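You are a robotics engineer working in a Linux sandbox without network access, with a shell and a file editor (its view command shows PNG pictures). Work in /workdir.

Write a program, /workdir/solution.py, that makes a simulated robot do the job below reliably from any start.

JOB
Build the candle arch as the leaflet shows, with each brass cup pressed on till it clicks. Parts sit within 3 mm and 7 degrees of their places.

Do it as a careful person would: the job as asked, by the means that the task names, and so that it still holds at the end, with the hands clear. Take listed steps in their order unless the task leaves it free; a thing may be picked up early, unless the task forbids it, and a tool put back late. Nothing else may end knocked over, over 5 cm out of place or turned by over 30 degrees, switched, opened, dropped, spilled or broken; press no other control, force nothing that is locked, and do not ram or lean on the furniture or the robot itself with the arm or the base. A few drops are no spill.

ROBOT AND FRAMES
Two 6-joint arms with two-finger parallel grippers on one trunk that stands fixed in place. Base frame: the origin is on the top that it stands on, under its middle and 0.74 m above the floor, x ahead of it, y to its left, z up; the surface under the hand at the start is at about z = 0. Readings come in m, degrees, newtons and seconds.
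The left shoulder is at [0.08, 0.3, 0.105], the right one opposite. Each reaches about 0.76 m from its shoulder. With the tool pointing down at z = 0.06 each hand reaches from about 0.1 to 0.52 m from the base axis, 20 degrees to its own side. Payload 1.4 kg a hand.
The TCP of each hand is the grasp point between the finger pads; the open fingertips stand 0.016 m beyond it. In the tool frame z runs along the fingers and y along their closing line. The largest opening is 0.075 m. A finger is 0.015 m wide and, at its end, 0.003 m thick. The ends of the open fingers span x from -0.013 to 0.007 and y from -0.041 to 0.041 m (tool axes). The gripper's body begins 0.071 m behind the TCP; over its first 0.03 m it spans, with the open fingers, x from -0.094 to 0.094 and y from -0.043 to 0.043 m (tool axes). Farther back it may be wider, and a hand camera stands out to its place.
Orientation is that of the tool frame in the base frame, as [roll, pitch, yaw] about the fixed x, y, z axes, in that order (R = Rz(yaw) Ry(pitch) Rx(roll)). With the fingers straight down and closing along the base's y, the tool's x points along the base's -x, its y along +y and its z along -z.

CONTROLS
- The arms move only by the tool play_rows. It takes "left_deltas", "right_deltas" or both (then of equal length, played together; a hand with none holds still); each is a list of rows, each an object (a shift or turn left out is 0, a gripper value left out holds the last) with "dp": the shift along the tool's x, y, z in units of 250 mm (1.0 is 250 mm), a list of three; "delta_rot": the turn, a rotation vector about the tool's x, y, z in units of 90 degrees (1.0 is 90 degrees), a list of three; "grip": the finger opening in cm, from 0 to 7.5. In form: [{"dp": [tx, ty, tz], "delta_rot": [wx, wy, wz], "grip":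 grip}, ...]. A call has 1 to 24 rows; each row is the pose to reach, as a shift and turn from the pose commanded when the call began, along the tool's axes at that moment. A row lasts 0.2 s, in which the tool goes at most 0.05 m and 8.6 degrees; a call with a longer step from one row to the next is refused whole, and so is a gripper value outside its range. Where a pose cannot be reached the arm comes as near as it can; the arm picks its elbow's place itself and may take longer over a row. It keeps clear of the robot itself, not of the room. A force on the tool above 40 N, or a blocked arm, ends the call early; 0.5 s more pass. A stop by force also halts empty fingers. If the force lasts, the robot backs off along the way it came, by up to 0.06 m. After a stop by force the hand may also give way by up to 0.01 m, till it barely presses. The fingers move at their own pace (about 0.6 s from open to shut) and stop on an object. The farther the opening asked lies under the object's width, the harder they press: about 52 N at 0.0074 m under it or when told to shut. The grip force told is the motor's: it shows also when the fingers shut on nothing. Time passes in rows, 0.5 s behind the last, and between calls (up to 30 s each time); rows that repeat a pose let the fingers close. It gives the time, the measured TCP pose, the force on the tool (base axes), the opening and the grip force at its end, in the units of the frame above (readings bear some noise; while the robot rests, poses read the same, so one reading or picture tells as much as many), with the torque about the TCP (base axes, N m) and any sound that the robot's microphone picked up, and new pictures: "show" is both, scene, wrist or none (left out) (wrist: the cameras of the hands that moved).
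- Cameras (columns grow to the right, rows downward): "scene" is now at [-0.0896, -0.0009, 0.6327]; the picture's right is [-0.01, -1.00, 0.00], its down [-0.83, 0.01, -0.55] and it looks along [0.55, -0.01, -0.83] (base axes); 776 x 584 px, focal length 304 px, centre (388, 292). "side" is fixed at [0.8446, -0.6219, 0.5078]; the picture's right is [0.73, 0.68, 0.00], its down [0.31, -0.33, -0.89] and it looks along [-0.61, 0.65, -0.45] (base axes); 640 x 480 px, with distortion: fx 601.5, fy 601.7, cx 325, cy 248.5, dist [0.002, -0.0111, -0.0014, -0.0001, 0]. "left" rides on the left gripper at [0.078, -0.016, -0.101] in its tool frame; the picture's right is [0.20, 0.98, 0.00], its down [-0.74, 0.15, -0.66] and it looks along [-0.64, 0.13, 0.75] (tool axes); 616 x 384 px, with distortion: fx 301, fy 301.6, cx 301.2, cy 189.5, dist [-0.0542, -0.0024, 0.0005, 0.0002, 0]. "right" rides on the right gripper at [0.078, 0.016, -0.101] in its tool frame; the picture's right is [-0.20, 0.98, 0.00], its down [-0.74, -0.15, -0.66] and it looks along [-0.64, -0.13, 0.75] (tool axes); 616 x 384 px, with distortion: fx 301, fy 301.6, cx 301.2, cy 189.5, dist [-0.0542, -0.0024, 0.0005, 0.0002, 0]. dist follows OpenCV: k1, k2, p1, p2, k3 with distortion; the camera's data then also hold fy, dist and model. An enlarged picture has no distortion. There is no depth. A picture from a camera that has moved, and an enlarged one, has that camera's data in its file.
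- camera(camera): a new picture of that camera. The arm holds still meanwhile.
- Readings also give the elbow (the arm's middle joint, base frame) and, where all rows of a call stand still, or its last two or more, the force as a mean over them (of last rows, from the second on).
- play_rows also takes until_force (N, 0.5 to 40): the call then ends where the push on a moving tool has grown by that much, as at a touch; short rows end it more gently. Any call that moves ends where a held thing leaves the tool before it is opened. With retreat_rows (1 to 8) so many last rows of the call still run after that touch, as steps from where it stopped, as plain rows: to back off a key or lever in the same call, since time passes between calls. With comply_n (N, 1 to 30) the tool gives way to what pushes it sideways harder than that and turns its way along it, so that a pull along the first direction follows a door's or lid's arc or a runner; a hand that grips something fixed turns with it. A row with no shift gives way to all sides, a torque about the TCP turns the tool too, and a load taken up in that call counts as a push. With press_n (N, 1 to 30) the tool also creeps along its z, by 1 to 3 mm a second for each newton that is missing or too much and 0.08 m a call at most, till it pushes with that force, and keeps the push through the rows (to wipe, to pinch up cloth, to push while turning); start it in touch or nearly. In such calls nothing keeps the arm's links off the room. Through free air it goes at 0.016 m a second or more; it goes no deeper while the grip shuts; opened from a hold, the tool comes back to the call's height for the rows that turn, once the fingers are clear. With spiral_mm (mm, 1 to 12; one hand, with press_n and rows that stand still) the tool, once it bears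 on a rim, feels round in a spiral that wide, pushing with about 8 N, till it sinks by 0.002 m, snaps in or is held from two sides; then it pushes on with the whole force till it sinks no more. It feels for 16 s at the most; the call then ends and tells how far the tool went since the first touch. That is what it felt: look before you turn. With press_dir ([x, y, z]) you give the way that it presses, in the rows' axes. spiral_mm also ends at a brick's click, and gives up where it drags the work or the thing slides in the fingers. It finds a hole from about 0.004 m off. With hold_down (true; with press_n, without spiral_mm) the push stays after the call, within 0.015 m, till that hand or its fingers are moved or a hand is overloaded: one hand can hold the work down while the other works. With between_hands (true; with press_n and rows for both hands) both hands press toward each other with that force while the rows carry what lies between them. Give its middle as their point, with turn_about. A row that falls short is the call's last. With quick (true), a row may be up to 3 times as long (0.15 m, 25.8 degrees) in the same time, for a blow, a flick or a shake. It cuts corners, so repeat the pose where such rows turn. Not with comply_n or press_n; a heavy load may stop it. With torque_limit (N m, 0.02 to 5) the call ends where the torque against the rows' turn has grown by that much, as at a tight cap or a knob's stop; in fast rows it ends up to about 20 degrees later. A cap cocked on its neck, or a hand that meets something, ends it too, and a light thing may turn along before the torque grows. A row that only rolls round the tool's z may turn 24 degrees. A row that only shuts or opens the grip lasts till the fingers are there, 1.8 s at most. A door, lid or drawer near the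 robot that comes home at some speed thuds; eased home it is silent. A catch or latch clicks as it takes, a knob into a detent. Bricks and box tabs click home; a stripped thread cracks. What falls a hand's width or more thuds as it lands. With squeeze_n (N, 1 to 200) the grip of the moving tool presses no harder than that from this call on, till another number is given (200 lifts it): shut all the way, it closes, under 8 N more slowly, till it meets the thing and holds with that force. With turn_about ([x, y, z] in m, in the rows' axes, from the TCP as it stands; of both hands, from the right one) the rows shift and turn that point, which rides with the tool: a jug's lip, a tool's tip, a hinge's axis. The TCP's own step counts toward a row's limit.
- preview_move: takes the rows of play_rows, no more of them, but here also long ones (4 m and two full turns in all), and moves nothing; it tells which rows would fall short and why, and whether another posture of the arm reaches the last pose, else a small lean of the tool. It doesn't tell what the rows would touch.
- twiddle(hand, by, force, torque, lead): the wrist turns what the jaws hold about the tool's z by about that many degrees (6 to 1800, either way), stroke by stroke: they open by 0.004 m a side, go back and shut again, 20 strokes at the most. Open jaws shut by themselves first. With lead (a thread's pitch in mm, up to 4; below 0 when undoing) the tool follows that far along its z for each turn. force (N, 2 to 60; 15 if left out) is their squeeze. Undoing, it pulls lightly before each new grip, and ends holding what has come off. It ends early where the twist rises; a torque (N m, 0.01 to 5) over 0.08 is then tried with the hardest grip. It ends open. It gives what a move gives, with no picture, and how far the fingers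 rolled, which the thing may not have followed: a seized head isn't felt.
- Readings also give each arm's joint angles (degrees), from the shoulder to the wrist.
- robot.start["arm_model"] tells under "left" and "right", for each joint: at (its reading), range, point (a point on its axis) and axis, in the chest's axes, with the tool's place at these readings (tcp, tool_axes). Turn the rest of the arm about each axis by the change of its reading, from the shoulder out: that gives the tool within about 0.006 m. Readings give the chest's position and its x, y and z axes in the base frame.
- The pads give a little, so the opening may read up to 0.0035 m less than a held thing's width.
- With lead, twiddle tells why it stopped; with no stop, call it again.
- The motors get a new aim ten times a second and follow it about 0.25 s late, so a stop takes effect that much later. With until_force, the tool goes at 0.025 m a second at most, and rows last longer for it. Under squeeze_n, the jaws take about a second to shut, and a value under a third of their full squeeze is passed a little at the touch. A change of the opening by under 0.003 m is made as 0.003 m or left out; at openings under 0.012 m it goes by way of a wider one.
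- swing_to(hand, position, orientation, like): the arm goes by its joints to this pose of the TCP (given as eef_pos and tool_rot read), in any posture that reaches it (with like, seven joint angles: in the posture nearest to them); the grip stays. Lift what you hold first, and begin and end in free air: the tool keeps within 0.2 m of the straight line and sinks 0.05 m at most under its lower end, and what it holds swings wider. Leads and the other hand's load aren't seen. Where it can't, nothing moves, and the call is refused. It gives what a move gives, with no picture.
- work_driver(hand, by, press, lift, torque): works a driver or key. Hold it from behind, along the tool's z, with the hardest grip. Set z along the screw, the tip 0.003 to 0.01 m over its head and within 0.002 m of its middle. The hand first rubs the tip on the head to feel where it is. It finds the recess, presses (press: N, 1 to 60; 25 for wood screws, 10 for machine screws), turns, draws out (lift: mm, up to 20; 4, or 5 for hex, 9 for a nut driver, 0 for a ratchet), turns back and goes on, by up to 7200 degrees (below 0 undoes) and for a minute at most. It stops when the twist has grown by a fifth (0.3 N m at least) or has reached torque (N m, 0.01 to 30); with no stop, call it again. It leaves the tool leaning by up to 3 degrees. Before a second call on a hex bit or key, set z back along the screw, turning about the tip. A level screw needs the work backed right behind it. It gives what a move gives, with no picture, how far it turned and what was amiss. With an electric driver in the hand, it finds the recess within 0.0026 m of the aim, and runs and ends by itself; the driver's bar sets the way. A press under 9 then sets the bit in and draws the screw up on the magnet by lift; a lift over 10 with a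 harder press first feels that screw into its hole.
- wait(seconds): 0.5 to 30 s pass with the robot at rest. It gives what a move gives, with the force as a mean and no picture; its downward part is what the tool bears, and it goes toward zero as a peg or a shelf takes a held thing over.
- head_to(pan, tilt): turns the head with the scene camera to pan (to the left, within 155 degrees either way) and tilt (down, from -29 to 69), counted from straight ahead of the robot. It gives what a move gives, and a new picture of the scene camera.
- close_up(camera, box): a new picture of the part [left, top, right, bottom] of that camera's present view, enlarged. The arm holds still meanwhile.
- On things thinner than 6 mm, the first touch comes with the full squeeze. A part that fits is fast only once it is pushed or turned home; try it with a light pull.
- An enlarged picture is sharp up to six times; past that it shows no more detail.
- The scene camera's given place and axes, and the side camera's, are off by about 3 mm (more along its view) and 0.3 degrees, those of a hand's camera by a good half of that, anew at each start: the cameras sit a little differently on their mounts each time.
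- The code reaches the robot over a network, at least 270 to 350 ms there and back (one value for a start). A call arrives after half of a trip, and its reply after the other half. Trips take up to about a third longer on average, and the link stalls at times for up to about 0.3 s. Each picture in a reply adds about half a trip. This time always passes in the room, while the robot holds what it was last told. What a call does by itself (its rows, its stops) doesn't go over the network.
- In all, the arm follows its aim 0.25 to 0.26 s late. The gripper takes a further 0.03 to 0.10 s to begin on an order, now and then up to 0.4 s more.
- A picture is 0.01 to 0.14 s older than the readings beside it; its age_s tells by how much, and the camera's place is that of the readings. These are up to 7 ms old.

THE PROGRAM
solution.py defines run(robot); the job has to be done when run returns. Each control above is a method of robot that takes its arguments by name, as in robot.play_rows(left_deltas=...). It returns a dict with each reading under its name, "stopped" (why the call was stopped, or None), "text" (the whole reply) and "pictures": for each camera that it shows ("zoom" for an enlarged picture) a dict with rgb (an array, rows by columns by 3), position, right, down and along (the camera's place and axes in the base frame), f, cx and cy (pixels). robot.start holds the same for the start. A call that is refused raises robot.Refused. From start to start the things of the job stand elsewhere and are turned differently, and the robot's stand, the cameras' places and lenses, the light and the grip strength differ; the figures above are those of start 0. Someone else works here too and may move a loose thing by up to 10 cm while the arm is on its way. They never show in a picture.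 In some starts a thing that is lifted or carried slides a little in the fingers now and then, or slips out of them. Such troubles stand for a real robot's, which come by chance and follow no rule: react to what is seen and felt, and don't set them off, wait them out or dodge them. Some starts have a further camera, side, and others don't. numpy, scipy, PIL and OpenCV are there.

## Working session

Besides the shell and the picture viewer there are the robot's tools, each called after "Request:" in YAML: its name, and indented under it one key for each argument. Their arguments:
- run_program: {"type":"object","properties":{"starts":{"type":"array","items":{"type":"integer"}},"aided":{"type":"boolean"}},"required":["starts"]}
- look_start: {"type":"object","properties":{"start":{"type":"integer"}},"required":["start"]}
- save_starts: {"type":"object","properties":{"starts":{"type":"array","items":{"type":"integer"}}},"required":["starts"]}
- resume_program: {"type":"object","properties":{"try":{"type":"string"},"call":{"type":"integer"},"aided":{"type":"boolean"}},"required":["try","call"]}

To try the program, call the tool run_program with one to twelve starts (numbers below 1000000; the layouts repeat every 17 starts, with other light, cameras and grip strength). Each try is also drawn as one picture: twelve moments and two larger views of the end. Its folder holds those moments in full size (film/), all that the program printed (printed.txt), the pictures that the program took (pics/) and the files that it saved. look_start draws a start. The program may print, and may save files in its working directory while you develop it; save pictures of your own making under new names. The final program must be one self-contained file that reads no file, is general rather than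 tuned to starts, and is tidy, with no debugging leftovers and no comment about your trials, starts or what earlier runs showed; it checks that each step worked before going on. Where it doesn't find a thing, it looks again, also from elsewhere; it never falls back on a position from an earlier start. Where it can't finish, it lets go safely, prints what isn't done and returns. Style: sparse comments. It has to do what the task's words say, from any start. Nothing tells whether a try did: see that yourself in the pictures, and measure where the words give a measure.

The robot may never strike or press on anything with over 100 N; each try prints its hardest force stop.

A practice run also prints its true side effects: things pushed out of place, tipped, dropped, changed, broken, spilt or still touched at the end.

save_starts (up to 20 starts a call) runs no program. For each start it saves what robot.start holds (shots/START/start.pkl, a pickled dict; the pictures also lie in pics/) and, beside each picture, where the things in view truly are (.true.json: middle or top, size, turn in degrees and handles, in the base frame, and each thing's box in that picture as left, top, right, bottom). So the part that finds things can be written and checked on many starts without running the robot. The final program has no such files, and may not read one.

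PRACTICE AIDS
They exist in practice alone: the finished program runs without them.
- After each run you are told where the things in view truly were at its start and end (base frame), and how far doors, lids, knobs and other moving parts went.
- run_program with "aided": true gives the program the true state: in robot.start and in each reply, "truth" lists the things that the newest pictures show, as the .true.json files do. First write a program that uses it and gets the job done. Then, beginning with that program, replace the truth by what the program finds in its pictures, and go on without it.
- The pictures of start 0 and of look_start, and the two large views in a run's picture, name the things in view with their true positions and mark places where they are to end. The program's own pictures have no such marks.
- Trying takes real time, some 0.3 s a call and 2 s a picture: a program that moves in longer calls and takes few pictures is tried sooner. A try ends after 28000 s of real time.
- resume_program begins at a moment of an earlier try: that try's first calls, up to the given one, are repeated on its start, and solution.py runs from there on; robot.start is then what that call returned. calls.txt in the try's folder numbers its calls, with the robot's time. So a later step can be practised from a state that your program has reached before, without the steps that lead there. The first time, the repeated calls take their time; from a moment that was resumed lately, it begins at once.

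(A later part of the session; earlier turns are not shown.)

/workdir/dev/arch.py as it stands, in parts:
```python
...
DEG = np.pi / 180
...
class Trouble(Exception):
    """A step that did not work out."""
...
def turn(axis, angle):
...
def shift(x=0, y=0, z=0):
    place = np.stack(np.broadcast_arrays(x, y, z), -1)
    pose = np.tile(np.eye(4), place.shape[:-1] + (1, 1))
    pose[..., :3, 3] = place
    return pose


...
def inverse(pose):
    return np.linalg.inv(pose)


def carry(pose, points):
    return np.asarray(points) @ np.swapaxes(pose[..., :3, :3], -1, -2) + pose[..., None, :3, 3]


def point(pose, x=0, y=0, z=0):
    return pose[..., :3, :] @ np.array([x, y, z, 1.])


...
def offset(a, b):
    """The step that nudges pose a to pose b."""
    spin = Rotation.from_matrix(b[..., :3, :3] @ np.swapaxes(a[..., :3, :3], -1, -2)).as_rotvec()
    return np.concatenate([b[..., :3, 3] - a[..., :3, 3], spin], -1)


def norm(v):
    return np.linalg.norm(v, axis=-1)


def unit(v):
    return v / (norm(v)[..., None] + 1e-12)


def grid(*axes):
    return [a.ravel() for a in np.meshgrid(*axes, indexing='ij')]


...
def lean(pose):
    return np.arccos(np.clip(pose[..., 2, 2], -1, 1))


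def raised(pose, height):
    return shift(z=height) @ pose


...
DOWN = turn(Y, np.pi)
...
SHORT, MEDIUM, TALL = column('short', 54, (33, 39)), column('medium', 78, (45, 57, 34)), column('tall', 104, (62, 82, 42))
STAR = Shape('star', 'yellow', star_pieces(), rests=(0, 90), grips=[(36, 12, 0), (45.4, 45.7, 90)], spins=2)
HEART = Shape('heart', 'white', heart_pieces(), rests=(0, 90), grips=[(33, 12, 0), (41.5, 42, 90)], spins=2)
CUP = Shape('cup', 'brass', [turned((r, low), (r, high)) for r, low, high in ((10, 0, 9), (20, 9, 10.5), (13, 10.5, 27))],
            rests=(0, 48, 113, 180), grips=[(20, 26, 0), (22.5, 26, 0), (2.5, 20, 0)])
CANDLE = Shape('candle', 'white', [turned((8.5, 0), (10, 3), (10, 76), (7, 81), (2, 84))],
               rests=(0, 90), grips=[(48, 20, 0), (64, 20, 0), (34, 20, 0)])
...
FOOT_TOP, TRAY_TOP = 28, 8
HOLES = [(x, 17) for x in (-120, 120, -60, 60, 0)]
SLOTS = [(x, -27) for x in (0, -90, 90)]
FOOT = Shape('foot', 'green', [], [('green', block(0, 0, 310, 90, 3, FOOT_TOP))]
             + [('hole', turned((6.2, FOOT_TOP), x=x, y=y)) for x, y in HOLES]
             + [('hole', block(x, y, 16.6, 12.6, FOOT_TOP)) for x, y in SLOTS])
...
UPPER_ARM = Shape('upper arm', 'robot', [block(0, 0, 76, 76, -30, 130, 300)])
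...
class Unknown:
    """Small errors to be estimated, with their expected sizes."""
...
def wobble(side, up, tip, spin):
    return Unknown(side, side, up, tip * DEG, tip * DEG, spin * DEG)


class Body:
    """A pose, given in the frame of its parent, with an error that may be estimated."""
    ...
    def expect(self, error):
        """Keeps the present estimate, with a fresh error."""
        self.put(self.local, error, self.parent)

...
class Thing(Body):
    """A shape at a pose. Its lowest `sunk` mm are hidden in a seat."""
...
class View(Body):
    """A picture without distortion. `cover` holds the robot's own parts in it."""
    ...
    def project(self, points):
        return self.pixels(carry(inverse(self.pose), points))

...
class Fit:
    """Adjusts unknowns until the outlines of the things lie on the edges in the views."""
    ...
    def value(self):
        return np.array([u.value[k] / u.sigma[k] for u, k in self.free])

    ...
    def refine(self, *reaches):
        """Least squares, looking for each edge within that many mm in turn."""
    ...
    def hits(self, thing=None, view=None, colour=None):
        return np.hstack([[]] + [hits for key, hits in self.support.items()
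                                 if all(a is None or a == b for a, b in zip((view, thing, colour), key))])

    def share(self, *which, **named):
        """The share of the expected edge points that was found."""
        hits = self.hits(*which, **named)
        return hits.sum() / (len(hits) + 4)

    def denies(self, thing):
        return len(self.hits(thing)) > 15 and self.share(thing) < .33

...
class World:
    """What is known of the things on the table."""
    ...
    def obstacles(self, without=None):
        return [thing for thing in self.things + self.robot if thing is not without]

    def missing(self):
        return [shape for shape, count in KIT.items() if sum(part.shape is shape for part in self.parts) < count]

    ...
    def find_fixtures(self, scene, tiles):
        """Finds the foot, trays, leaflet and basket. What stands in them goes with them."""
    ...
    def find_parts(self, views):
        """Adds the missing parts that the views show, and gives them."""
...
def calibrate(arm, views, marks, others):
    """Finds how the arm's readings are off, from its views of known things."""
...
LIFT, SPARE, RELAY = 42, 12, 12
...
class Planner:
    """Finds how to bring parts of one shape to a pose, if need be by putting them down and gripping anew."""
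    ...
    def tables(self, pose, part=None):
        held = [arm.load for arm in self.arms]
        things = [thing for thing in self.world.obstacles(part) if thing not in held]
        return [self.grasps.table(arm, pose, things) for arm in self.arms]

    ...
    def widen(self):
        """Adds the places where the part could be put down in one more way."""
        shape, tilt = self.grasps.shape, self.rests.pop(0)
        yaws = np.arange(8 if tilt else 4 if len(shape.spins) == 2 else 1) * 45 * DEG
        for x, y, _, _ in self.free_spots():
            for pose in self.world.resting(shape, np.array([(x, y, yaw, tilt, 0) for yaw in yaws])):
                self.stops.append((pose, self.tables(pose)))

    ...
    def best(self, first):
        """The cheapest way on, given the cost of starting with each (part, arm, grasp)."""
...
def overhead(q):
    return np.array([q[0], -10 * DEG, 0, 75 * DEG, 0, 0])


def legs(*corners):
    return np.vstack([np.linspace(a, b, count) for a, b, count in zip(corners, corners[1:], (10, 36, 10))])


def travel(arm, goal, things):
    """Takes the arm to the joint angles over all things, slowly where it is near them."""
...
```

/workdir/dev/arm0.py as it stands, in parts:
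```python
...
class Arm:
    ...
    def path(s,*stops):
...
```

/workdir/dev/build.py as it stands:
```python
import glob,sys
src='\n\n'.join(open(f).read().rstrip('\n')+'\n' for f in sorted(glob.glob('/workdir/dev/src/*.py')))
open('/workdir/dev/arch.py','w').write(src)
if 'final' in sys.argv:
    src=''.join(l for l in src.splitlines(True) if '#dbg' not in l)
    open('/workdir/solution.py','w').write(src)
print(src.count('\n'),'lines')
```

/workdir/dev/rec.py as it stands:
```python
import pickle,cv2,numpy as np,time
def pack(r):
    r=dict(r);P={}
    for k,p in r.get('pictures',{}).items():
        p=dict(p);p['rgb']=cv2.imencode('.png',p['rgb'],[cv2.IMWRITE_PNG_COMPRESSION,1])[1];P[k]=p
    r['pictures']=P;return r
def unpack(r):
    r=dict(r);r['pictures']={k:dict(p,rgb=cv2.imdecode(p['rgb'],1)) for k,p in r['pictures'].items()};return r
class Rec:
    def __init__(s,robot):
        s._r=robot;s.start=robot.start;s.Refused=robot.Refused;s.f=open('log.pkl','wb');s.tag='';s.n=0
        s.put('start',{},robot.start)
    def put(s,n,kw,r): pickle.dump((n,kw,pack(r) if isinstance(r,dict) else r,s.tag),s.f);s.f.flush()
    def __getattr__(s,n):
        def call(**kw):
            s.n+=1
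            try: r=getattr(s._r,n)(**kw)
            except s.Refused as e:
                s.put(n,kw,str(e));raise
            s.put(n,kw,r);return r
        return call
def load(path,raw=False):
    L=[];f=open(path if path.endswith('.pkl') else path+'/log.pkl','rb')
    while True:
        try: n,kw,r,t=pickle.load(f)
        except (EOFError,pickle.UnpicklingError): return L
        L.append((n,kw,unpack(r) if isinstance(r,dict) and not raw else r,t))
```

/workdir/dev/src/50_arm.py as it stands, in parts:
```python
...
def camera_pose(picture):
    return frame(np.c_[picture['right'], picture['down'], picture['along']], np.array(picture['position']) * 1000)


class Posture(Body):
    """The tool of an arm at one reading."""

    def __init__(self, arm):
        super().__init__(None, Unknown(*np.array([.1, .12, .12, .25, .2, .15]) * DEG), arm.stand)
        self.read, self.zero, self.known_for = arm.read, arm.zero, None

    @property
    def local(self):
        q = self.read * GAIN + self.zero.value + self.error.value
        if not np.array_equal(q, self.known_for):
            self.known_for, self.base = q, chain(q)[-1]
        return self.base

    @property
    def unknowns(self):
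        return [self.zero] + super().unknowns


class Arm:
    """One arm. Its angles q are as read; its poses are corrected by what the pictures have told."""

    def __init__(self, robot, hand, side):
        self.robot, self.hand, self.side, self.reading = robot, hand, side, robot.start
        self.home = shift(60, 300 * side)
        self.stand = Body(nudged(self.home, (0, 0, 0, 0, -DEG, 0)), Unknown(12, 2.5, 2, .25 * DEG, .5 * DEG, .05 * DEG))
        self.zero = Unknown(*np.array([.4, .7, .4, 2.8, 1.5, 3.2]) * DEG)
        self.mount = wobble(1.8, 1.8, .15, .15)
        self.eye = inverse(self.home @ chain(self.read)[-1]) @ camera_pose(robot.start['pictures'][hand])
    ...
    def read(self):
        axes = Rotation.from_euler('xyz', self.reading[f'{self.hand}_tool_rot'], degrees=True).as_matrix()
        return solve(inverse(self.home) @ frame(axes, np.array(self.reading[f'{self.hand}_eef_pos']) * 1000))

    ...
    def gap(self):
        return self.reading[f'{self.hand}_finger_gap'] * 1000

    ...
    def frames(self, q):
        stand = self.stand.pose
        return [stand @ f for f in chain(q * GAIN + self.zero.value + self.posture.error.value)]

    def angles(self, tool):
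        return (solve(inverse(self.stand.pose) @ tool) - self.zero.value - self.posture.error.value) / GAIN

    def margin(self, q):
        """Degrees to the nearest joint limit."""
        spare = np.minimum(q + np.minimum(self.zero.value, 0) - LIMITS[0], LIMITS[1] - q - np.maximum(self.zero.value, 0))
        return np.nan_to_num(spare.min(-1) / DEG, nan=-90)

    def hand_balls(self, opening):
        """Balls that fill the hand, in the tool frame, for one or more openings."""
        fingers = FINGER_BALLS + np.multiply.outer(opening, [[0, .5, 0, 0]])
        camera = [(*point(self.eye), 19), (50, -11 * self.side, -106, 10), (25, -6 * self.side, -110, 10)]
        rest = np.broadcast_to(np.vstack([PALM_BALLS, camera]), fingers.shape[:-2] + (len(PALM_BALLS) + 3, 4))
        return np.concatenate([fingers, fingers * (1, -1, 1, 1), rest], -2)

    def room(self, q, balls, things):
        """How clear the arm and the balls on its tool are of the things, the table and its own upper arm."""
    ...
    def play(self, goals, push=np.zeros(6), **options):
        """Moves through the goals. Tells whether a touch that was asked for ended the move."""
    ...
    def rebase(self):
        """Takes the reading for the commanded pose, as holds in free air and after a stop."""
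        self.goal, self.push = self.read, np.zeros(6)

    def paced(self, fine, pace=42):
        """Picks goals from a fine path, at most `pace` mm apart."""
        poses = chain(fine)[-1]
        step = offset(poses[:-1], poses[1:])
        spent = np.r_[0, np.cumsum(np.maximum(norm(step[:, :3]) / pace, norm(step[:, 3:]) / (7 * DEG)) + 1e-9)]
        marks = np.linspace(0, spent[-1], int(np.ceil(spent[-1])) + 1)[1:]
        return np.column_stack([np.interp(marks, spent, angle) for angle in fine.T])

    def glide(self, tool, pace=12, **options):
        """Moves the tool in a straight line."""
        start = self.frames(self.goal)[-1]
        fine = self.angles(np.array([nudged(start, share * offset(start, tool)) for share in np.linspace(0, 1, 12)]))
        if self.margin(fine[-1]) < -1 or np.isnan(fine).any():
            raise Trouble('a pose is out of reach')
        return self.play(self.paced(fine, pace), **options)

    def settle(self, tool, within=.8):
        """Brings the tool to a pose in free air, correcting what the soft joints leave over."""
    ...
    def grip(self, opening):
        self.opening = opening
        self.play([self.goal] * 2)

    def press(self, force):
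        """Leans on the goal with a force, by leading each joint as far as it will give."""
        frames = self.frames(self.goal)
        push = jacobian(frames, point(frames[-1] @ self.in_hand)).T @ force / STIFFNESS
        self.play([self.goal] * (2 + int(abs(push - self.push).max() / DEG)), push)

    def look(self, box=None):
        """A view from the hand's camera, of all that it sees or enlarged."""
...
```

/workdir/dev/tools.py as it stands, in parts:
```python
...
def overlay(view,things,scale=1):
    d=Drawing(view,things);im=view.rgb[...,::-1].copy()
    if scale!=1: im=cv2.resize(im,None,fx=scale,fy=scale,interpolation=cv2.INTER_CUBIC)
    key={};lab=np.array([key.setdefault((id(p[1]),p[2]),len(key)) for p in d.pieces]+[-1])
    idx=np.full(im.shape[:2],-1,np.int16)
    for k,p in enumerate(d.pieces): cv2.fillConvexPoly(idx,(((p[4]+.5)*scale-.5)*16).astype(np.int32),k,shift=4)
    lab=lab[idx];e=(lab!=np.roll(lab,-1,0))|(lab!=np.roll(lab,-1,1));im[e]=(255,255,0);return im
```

View /workdir/dev/m.png

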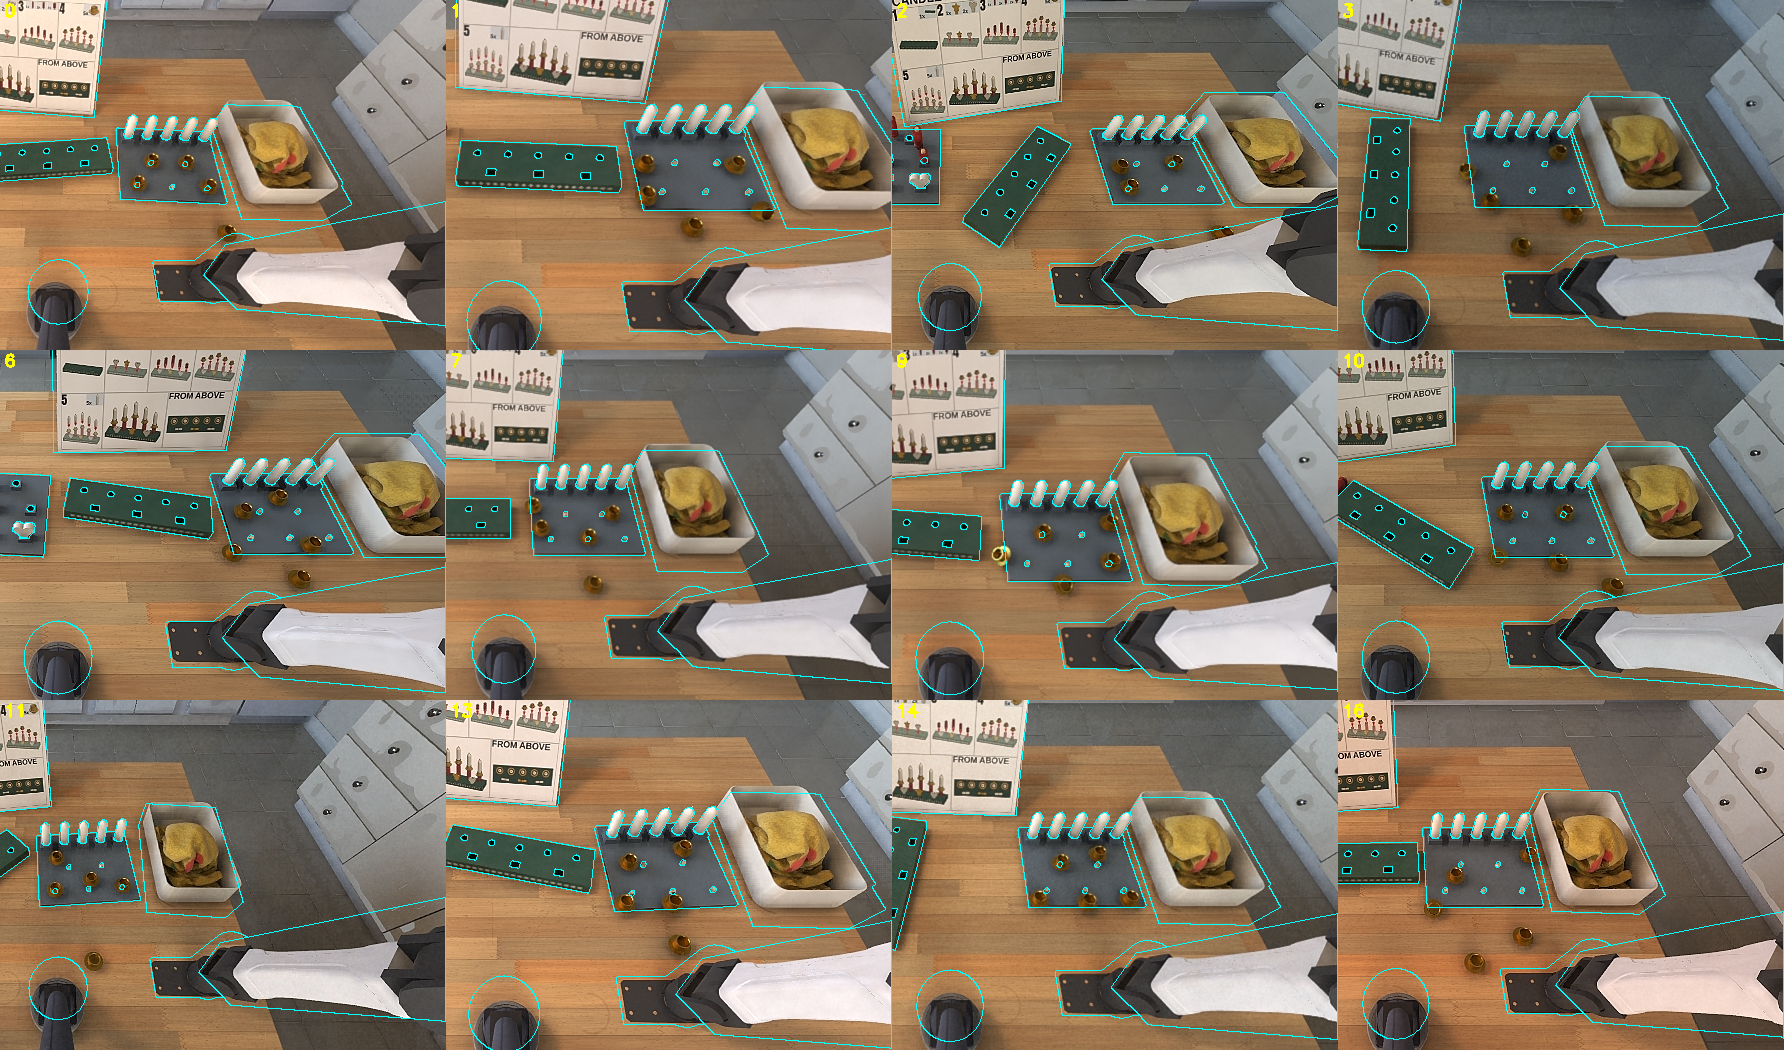

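```bash
cd /workdir && cat > dev/src/80_job.py <<'EOF'
# ---------------------------------------------------------------- the job

class Seat:
    """Where a part belongs: `depth` mm deep in the foot, or in the part of the seat below."""

    def __init__(self, shape, place, depth, below):
        self.shape, self.place, self.depth, self.below, self.part = shape, place, depth, below, None

    @property
    def owner(self):
        return self.below.part if isinstance(self.below, Seat) else self.below

    @property
    def pose(self):
        return self.owner.pose @ self.place


def seats_on(foot):
    """The seats in the leaflet's order."""
    shapes = STAR, HEART, HEART, SHORT, SHORT, MEDIUM, MEDIUM, TALL
    wood = [Seat(shape, shift(x, y, FOOT_TOP - 16), 16, foot) for shape, (x, y) in zip(shapes, SLOTS + HOLES)]
    cups = [Seat(CUP, shift(z=seat.shape.height - 7), 7, seat) for seat in wood[3:]]
    return wood + cups + [Seat(CANDLE, shift(z=10.5), 16.5, seat) for seat in cups]


def viewpoints(arm, target, wishes, things):
    """Joint angles for looking at the target from above all parts, near each wish of (bearing, tilt, roll)."""
    bearing, tilt, roll, distance = grid(range(-100, 101, 10), range(-20, 46, 8), range(-40, 41, 10), range(200, 420, 25))
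    x, y, _ = target - point(arm.home)
    sight = point(arm.eye) + distance[:, None] * (arm.eye[:3, :3] @ unit(np.array([0, -.3, 1])))
    tool = shift(*target) @ turn(Z, np.arctan2(y, x) + bearing * DEG) @ turn(Y, -tilt * DEG) @ turn(X, roll * DEG)
    tool = tool @ DOWN @ shift(*-sight.T)
    q, balls = arm.angles(tool), arm.hand_balls(75)
    free = np.flatnonzero((arm.margin(q) > 4) & (carry(tool, balls[:, :3])[..., 2].min(1) > 145))
    free = free[arm.room(q[free], balls, things) > 35] if len(free) else free
    costs = [(bearing - b) ** 2 / 400 + ((tilt - t) ** 2 + (roll - r) ** 2) / 144 + (distance - 230) ** 2 / 1600 for b, t, r in wishes]
    return [q[k] for k in dict.fromkeys(free[cost[free].argmin()] for cost in costs if len(free))]


class Job:
    def __init__(self, robot):
        self.robot = robot
        self.arms = [Arm(robot, 'left', 1), Arm(robot, 'right', -1)]
        self.world = World(self.arms)
        self.foot = self.world.fixtures[FOOT]
        self.seats = seats_on(self.foot)
        self.head = wobble(3.5, 5, .35, .35)

    def loose(self):
        seated = [seat.part for seat in self.seats]
        return [part for part in self.world.parts if part not in seated]

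    def go(self, arm, q):
        for other in self.arms:
            if other is not arm:
                self.park(other)
        travel(arm, q, self.world.obstacles())

    def park(self, arm):
        if abs(arm.read - arm.parked).max() > 12 * DEG:
            travel(arm, arm.parked, self.world.obstacles())

    # ------------------------------------------------------------ looking

    def scan(self):
        """The head camera's view of the table, and enlarged parts of it."""
        for arm in self.arms:
            self.park(arm)
        cover = self.world.robot + [Thing(UPPER_ARM, arm.frames(arm.read)[1]) for arm in self.arms]
        picture = self.robot.head_to(pan=0, tilt=57)['pictures']['scene']
        scene, tiles = View(picture, camera_pose(picture), self.head, cover=cover), []
        half = .38 * scene.f * scene.size / scene.size[0]
        for middle in np.clip(scene.project([(270, y, 20) for y in (400, 0, -400)]), half, scene.size - half):
            picture = self.robot.close_up(camera='scene', box=np.r_[middle - half, middle + half].astype(int).tolist())['pictures']['zoom']
            tiles.append(View(picture, camera_pose(picture), self.head, cover=cover))
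        return scene, tiles

    def hand_views(self, arm, target, wishes):
        views = []
        for q in viewpoints(arm, target, wishes, self.world.obstacles()):
            self.go(arm, q)
            views.append(arm.look())
        return views

    def survey(self):
        """Finds all things and how each arm's readings are off."""
        world = self.world
        for arm in self.arms:
            arm.play(arm.paced(legs(arm.goal, overhead(arm.goal), arm.parked, arm.parked)))
        scene, views = self.scan()
        world.find_fixtures(scene, views)
        marks = [thing for thing in world.fixtures.values() if thing.shape.flat]
        unknowns = [self.head] + [thing.error for thing in marks]
        Fit(views, marks + world.parts, unknowns, world.things).refine(2, 1)
        fingers = []
        for arm in self.arms:
            tray = min(marks[1:], key=lambda thing: norm(thing.middle - point(arm.home)))
            side = arm.side
            seen = self.hand_views(arm, tray.middle, [(70 * side, 5, 0), (0, 0, 0), (-70 * side, 5, 0)])
            seen += self.hand_views(arm, self.foot.middle, [(-70 * side, 5, -20), (0, 30, 0), (20, 0, 25), (75 * side, 5, 0)])
            for view in calibrate(arm, seen, marks + world.parts, world.things):
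                views.append(view)
                unknowns += view.unknowns
                fingers += view.cover[:2]
        fit = Fit(views, marks + world.parts + fingers, unknowns, world.things).refine(3, 2, 1.2, .8)
        print('stock', np.round([fit.share(part) for part in world.parts], 2))  #dbg
        world.parts = [part for part in world.parts if not fit.denies(part)]
        world.find_parts(views)
        print('missing', [shape.name for shape in world.missing()])  #dbg

    def align(self, arm, things, unknowns, at):
        """Takes a picture and fits the things to it, helped by what stands around the place."""
        view = arm.look()
        near = [thing for thing in self.world.things if thing.shape.colour != 'other' and norm(thing.middle - at) < 120 + thing.shape.size]
        for thing in near:
            if thing not in things and not thing.parent:
                thing.expect(wobble(1.5, 0, 0, .4))
                unknowns = unknowns + [thing.error]
        fit = Fit([view], near + things, unknowns + [arm.posture.error], self.world.things).refine(4, 2.5, 1.5, 1, .7)
        if hasattr(self.robot, 'snap'): self.robot.snap(view, fit)  #dbg
        return fit

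    # ------------------------------------------------------------ handling

    def pick(self, arm, part, grasps, g, tool):
        grasp, back = inverse(part.pose) @ tool, shift(z=-grasps.back[g])
        arm.opening = grasps.width[g] + SPARE
        self.go(arm, arm.angles(tool @ back))
        if not part.parent:
            part.expect(wobble(2, .5, 1, 4 * (lean(part.pose) > .15)))
        before = part.middle  #dbg
        fit = self.align(arm, [part], [part.error], part.middle)
        print('pick', part.shape.name, part.middle.round(1), 'moved', (part.middle - before).round(1), 'share', round(fit.share(part), 2), len(fit.hits(part)), 'posture', (arm.posture.error.value / DEG).round(2))  #dbg
        if fit.denies(part):
            raise Trouble(f'the {part.shape.name} is not where it was')
        tool = part.pose @ grasp
        arm.settle(tool @ back, 1.5)
        arm.glide(tool @ shift(z=-8))
        arm.settle(tool, 1.2)
        miss = point(inverse(arm.tool) @ tool) * (1, 0, 1)
        arm.grip(0)
        print('  gap', arm.gap.round(1) if hasattr(arm.gap, 'round') else arm.gap, 'miss', miss.round(1), 'force', arm.force)  #dbg
        if abs(arm.gap + 1.6 - grasps.width[g]) > 2.5:
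            arm.grip(grasps.width[g] + SPARE)
            arm.glide(tool @ back)
            raise Trouble(f'the fingers missed the {part.shape.name}')
        self.world.parts.remove(part)
        pinch = Body(shift(*miss) @ inverse(grasps.tool[g]) @ grasps.pinch[g], parent=arm.posture)
        arm.hold, arm.grasp, arm.width = Body(np.eye(4), parent=pinch), g, grasps.width[g]
        arm.load = Thing(part.shape, inverse(grasps.pinch[g]), parent=arm.hold)
        arm.glide(raised(tool, LIFT))

    def release(self, arm, grasps):
        """Opens the fingers and draws them back. Gives the part as it was left."""
        part, tool = Thing(arm.load.shape, arm.tool @ arm.in_hand), arm.tool
        arm.load = None
        self.world.parts.append(part)
        arm.grip(arm.width + SPARE)
        arm.rebase()
        arm.glide(tool @ shift(z=-grasps.back[arm.grasp]))
        return part

    def insert(self, arm, seat, grasps, tool):
        spin, load = inverse(seat.pose) @ tool @ inverse(grasps.tool[arm.grasp]), arm.load

        def over(height):
            return seat.pose @ shift(z=height) @ spin @ inverse(arm.in_hand)

        def miss():
            return point(inverse(seat.pose) @ arm.tool @ arm.in_hand)
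        self.go(arm, arm.angles(over(LIFT)))
        for attempt in range(4):
            self.foot.expect(wobble(1.5, 0, 0, .4))
            arm.hold.expect(Unknown(1, .5, 2, .7 * DEG, 2 * DEG, .7 * DEG * (len(grasps.shape.spins) == 2)))
            fit = self.align(arm, [load, self.foot, seat.owner], [arm.hold.error] + seat.owner.unknowns, point(seat.pose))
            print('insert', seat.shape.name, 'share', round(fit.share(load), 2), round(fit.share(seat.owner), 2), 'hold', arm.hold.error.value[:3].round(1), (arm.hold.error.value[3:] / DEG).round(1), 'foot', self.foot.error.value[:2].round(1), 'posture', (arm.posture.error.value / DEG).round(2), 'owner', (seat.owner.error.value / (1, 1, 1, DEG, DEG, DEG)).round(1))  #dbg
            if fit.denies(seat.owner):
                raise Trouble(f'the {seat.owner.shape.name} is not where it was')
            arm.settle(over(seat.depth + 4), .6)
            print('  above', miss().round(1), arm.force)  #dbg
            free = arm.force
            touched = arm.glide(over(-4), pace=2.5, until_force=7)
            print('  down', touched, miss().round(1), (arm.force - free).round(1), arm.sound)  #dbg
            if miss()[2] < seat.depth - 4 or seat.shape is CUP:
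                for force in (15, 25, 35, 45) if seat.shape is CUP else (15, 25):
                    arm.press(np.array([0, 0, -force]))
                    print('  press', force, miss().round(1), (arm.force - free).round(1), arm.sound)  #dbg
                    if 'click' in arm.sound:
                        break
                arm.press(np.zeros(3))
                print('  eased', miss().round(1), (arm.force - free).round(1))  #dbg
                if miss()[2] < 3:
                    break
            arm.rebase()
            arm.glide(raised(arm.tool, LIFT - 8 - miss()[2]))
        else:
            raise Trouble(f'the {seat.shape.name} does not go in')
        part = self.release(arm, grasps)
        part.put(seat.place @ spin, Unknown(.3, .3, 3, 1.5 * DEG, 1.5 * DEG, 0), seat.owner)
        part.sunk = seat.depth * (seat.shape is not CUP)
        self.foot.expect(wobble(1.5, 0, 0, .4))
        fit = self.align(arm, [part, self.foot], part.unknowns, part.middle)
        print('  left', round(fit.share(part), 2), (part.error.value / (1, 1, 1, DEG, DEG, DEG)).round(1), 'foot', self.foot.error.value[:2].round(1))  #dbg
        part.put(seat.place @ spin, Unknown(.3, .3, .3, 1.2 * DEG, 1.2 * DEG, 0), seat.owner)
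        seat.part = part

    def put_down(self, arm, pose, grasps, tool):
        pose = tool @ inverse(grasps.tool[arm.grasp])
        self.go(arm, arm.angles(raised(tool, LIFT)))
        arm.hold.expect(Unknown(1, .5, 2, .7 * DEG, 2 * DEG, 0))
        self.align(arm, [arm.load], [arm.hold.error], point(pose))
        tool = pose @ inverse(arm.in_hand)
        arm.settle(raised(tool, 6), 1.5)
        arm.glide(raised(tool, -6), pace=2, until_force=4)
        print('put down', offset(pose, arm.tool @ arm.in_hand).round(2), arm.force)  #dbg
        part = self.release(arm, grasps)
        part.put(pose)
        return part

    def fill(self, seat):
        planner = Planner(self.world, self.arms, seat.shape, seat.pose)
        parts = [part for part in self.loose() if part.shape is seat.shape]
        while not seat.part:
            if not parts:
                raise Trouble(f'no loose {seat.shape.name} is known')
            picks = [planner.tables(part.pose, part) for part in parts]
            k, a, g, stop, tool = planner.best(np.array([[cost for cost, _ in tables] for tables in picks]))
            arm = self.arms[a]
            self.pick(arm, parts[k], planner.grasps, g, picks[k][a][1][g])
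            if stop is None:
                self.insert(arm, seat, planner.grasps, tool)
            else:
                parts = [self.put_down(arm, stop, planner.grasps, tool)]

    def build(self):
        self.survey()
        for seat in self.seats:
            self.fill(seat)
        self.scan()


def run(robot):
    Job(robot).build()
EOF
python3 - <<'EOF'
p='/workdir/dev/src/50_arm.py';s=open(p).read()
s=s.replace("""    @property
    def tool(self):""","""    @property
    def sound(self):
        return ' '.join(line for line in self.reading['text'].lower().splitlines() if 'click' in line or 'sound' in line or 'heard' in line)

    @property
    def tool(self):""")
open(p,'w').write(s)
EOF
cat >> dev/rec.py <<'EOF'
class Dev(Rec):
    k=0
    def snap(s,view,fit):
        from tools import overlay
        s.k+=1
        im=overlay(view,fit.scene,2);cv2.imwrite(f'fit{s.k:03d}_c{s.n}.jpg',im,[cv2.IMWRITE_JPEG_QUALITY,90]);print(f'    [fit{s.k:03d} call {s.n}]')
EOF
cat > solution.py <<'EOF'
import sys
sys.path.insert(0,'/workdir/dev')
import arch,rec,numpy as np
np.set_printoptions(suppress=True,linewidth=200)
def run(robot):
    arch.run(rec.Dev(robot))
EOF
python3 dev/build.py; grep -n "sound\|micro" -ri runs/006_start4/calls.txt | head; python3 - <<'EOF'
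import sys;sys.path.insert(0,'/workdir/dev')
from rec import load
L=load('/workdir/runs/011_start5',raw=True)
for n,k,r,t in L[5:7]: print(n,list(r),r['text'])
EOF
```

```text
1363 lines
play_rows ['stopped', 'text', 'time', 'left_eef_pos', 'left_tool_rot', 'left_wrist_force', 'left_mean force', 'left_wrist_torque', 'left_finger_gap', 'left_grip_force', 'left_joint angles', 'left_elbow', 'right_eef_pos', 'right_tool_rot', 'right_wrist_force', 'right_mean force', 'right_wrist_torque', 'right_finger_gap', 'right_grip_force', 'right_joint angles', 'right_elbow', "left joints allow a turn about the tool's z of", 'chest position', 'chest axes', 'head pan, tilt', 'truth', 'pictures'] time: 12.7
left_eef_pos: [0.2241, 0.0699, 0.0163]
left_tool_rot: [-179.8, 0.0, 128.4]
left_wrist_force: [0.9, -1.3, 13.3]
left_mean force: [1.05, -2.0, 12.79]
left_wrist_torque: [-0.04, -0.06, 0.02]
left_finger_gap: 0.0
left_grip_force: 45.1
left_joint angles: [54.0, 16.6, 0.0, 110.8, 52.5, 89.8, 2.4]
left_elbow: [0.116, 0.2231, 0.3581]
right_eef_pos: [0.3992, -0.2973, 0.1312]
right_tool_rot: [179.6, 0.4, -179.5]
right_wrist_force: [0.2, -0.5, 0.1]
right_mean force: [-0.25, 0.12, 0.2]
right_wrist_torque: [0.02, 0.01, -0.04]
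right_finger_gap: 0.075
right_grip_force: 0.0
right_joint angles: [0.3, 24.8, 0.0, 72.7, 82.0, 89.6, -0.2]
right_elbow: [0.1909, -0.2991, 0.3449]
left joints allow a turn about the tool's z of: [120.0, -120.0]
chest position: [-0.0002, 0.0001, 0.1051]
chest axes: [[1.0, 0.0, 0.0001], [0.0, 1.0, 0.0], [-0.0001, 0.0, 1.0]]
head pan, tilt: [4.8, 54.8]
play_rows ['stopped', 'text', 'time', 'left_eef_pos', 'left_tool_rot', 'left_wrist_force', 'left_mean force', 'left_wrist_torque', 'left_finger_gap', 'left_grip_force', 'left_joint angles', 'left_elbow', 'right_eef_pos', 'right_tool_rot', 'right_wrist_force', 'right_mean force', 'right_wrist_torque', 'right_finger_gap', 'right_grip_force', 'right_joint angles', 'right_elbow', "left joints allow a turn about the tool's z of", 'chest position', 'chest axes', 'head pan, tilt', 'truth', 'pictures'] time: 14.1
left_eef_pos: [0.2244, 0.0696, 0.0166]
left_tool_rot: [-179.9, 0.1, 128.3]
left_wrist_force: [0.5, 0.2, 7.6]
left_mean force: [-0.45, -0.5, 8.07]
left_wrist_torque: [-0.07, 0.03, 0.02]
left_finger_gap: 0.0
left_grip_force: 45.2
left_joint angles: [54.1, 16.6, 0.0, 110.8, 52.5, 89.9, 2.4]
left_elbow: [0.116, 0.2231, 0.3581]
right_eef_pos: [0.3993, -0.2973, 0.1312]
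right_tool_rot: [179.6, 0.4, -179.5]
right_wrist_force: [-0.3, 0.1, 0.3]
right_mean force: [0.34, 0.2, -0.21]
right_wrist_torque: [0.01, -0.02, -0.01]
right_finger_gap: 0.075
right_grip_force: 0.0
right_joint angles: [0.3, 24.8, 0.0, 72.7, 82.0, 89.6, -0.2]
right_elbow: [0.1909, -0.2991, 0.3449]
left joints allow a turn about the tool's z of: [120.0, -120.0]
chest position: [-0.0002, 0.0001, 0.1051]
chest axes: [[1.0, 0.0, 0.0001], [0.0, 1.0, 0.0], [-0.0001, 0.0, 1.0]]
head pan, tilt: [4.8, 54.8]
```

Request:
run_program:
  starts: [5]
  aided: true

```text
start 5: the program ran to its end; ended at 753 s after 423 calls; force stops 0; side effects: none; picture: runs/012_start5/film.png
truly, at the start (base frame, m): candle arch foot middle [0.341, 0.042, 0.014], turned -94.0 degrees; short column middle [0.395, 0.23, 0.035], turned 19.0 degrees; medium column middle [0.437, 0.433, 0.047], turned 41.0 degrees; tall column middle [0.34, 0.345, 0.06], turned -90.0 degrees; medium column middle [0.411, 0.345, 0.047], turned -170.0 degrees; short column middle [0.228, 0.47, 0.027], turned 173.0 degrees; wooden heart middle [0.272, 0.425, 0.034], turned -90.0 degrees; wooden star middle [0.272, 0.345, 0.039], turned -90.0 degrees; wooden heart middle [0.272, 0.265, 0.034], turned -90.0 degrees; arch candle middle [0.41, -0.189, 0.052], turned -90.0 degrees; arch candle middle [0.41, -0.237, 0.052], turned -90.0 degrees; arch candle middle [0.41, -0.285, 0.052], turned -90.0 degrees; arch candle middle [0.41, -0.333, 0.052], turned -90.0 degrees; arch candle middle [0.41, -0.381, 0.052], turned -90.0 degrees; brass candle cup middle [0.324, -0.168, 0.022], turned -148.0 degrees; brass candle cup middle [0.181, -0.306, 0.014], turned 130.0 degrees
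truly, at the end (base frame, m): candle arch foot middle [0.339, 0.038, 0.014], turned -93.0 degrees; short column middle [0.35, -0.082, 0.039], turned -29.0 degrees; medium column middle [0.353, -0.022, 0.051], turned -24.0 degrees; tall column middle [0.356, 0.038, 0.064], turned -136.0 degrees; medium column middle [0.36, 0.098, 0.051], turned 145.0 degrees; short column middle [0.363, 0.158, 0.039], turned 103.0 degrees; wooden heart middle [0.317, 0.13, 0.04], turned 86.0 degrees; wooden star middle [0.312, 0.04, 0.045], turned -93.0 degrees; wooden heart middle [0.307, -0.05, 0.04], turned -93.0 degrees; arch candle middle [0.363, 0.158, 0.113], turned -43.0 degrees; arch candle middle [0.356, 0.038, 0.163], turned -54.0 degrees; arch candle middle [0.35, -0.082, 0.113], turned -53.0 degrees; arch candle middle [0.36, 0.098, 0.138], turned -23.0 degrees; arch candle middle [0.353, -0.022, 0.138], turned -23.0 degrees; brass candle cup middle [0.363, 0.158, 0.072], turned -119.0 degrees; brass candle cup middle [0.356, 0.038, 0.122], turned 163.0 degrees
1  0.  -0.   0.1  0.4  0. ]
  above [ 0.2 -0.4 20.4] [-0.8 -0.3  0.6]
  down True [0.3 1.8 0.3] [-0.8  0.  -1. ] 
  press 15 [-0.4  2.  -1.8] [-0.9 -0.8 15.8] 
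  press 25 [-1.2  2.5 -4.8] [-0.4 -0.5 21.2] 
  eased [1.4 0.7 0.7] [-0.3  0.1 -1.8]
    [fit046 call 357]
  left 0.68 [ 0.   0.1  1.3  0.2 -0.3  0. ] foot [-0.2  0.9]
plan right 54 cost 1.3 direct
    [fit047 call 359]
pick candle [ 409.  -335.4   50. ] moved [-0.1 -1.4  0. ] share 0.75 50 posture [ 0.03 -0.02 -0.02  0.09  0.05 -0.01]
  gap 18.700000000000003 miss [-0.5 -0.   0.1] force [-0.3  0.4  2.4]
    [fit048 call 366]
insert candle share 0.54 0.84 hold [0.2 0.1 1.9] [-0.  -0.4  0. ] foot [-0.8 -0.8] posture [-0.06  0.1   0.05  0.12 -0.04  0.05] owner [ 0.  -0.  -0.   0.3 -0.2  0. ]
  above [ 1.2 -0.4 22.9] [-1.1 -1.7 -0.9]
  down False [2.4 0.3 1.2] [1.  2.6 4.8] 
  press 15 [ 0.2 -0.3 -2.8] [-0.3 -0.1 19.5] 
  press 25 [-1.5 -0.7 -7.2] [-0.8 -1.8 24.1] 
  eased [ 1.7 -0.4  1. ] [-0.9  0.3 -0.2]
    [fit049 call 377]
  left 0.61 [-0.   0.1 -2.6 -0.3 -0.5  0. ] foot [-0.4 -1.1]
plan right 52 cost 1.0 direct
    [fit050 call 379]
pick candle [ 408.3 -383.3   50. ] moved [-0.5  0.2  0. ] share 0.71 50 posture [-0.    0.02  0.01  0.04 -0.02 -0.02]
  gap 18.5 miss [ 0.3  0.  -0.8] force [-0.1  0.7  0.6]
    [fit051 call 386]
insert candle share 0.6 0.83 hold [ 0.2 -0.1  1.8] [-0.1 -0.7  0. ] foot [1.2 0.3] posture [ 0.01 -0.05 -0.01  0.16 -0.01  0.02] owner [-0.   0.   0.   0.4  0.1  0. ]
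  above [-0.6  0.5 19.1] [ 1.3  1.  -0.2]
  down True [0.  0.2 0.9] [-2.9 -2.   0.2] 
  press 15 [-0.8  0.4 -1.1] [-3.  -2.9 15.4] 
  press 25 [-2.   0.9 -3.8] [-3.  -2.  23.3] 
  eased [0.8 0.9 1.3] [-2.6 -2.5 -1.7]
    [fit052 call 397]
  left 0.71 [-0.   0.   1.8 -0.2 -0.2  0. ] foot [0.5 0.4]
plan right 54 cost 1.2 direct
    [fit053 call 399]
pick candle [ 409.5 -239.1   50. ] moved [0.4 0.2 0. ] share 0.69 50 posture [-0.01 -0.02 -0.02  0.21 -0.03  0.02]
  gap 18.700000000000003 miss [-1.   0.  -0.2] force [-1.6  0.4  1.6]
    [fit054 call 406]
insert candle share 0.5 0.75 hold [-0.  -0.2  0.3] [-0.1 -0.2  0. ] foot [-1.3  0.5] posture [-0.04  0.06  0.04  0.05  0.04  0.  ] owner [-0.   0.  -0.   0.6  0.2  0. ]
  above [ 0.2  2.3 22.6] [-1.9 -2.1 -1. ]
  down False [-0.   4.  -1.1] [3.3 2.5 4.8] 
  press 15 [-0.2  1.8 -3.9] [-0.2 -0.7 14.6] 
  press 25 [-0.6 -0.2 -7.6] [ 0.2 -0.5 21.2] 
  eased [ 0.5  4.  -1.7] [0.7 1.8 1.7]
    [fit055 call 417]
  left 0.56 [-0.1 -0.  -1.9  0.3  0.   0. ] foot [-0.2  0.2]
```

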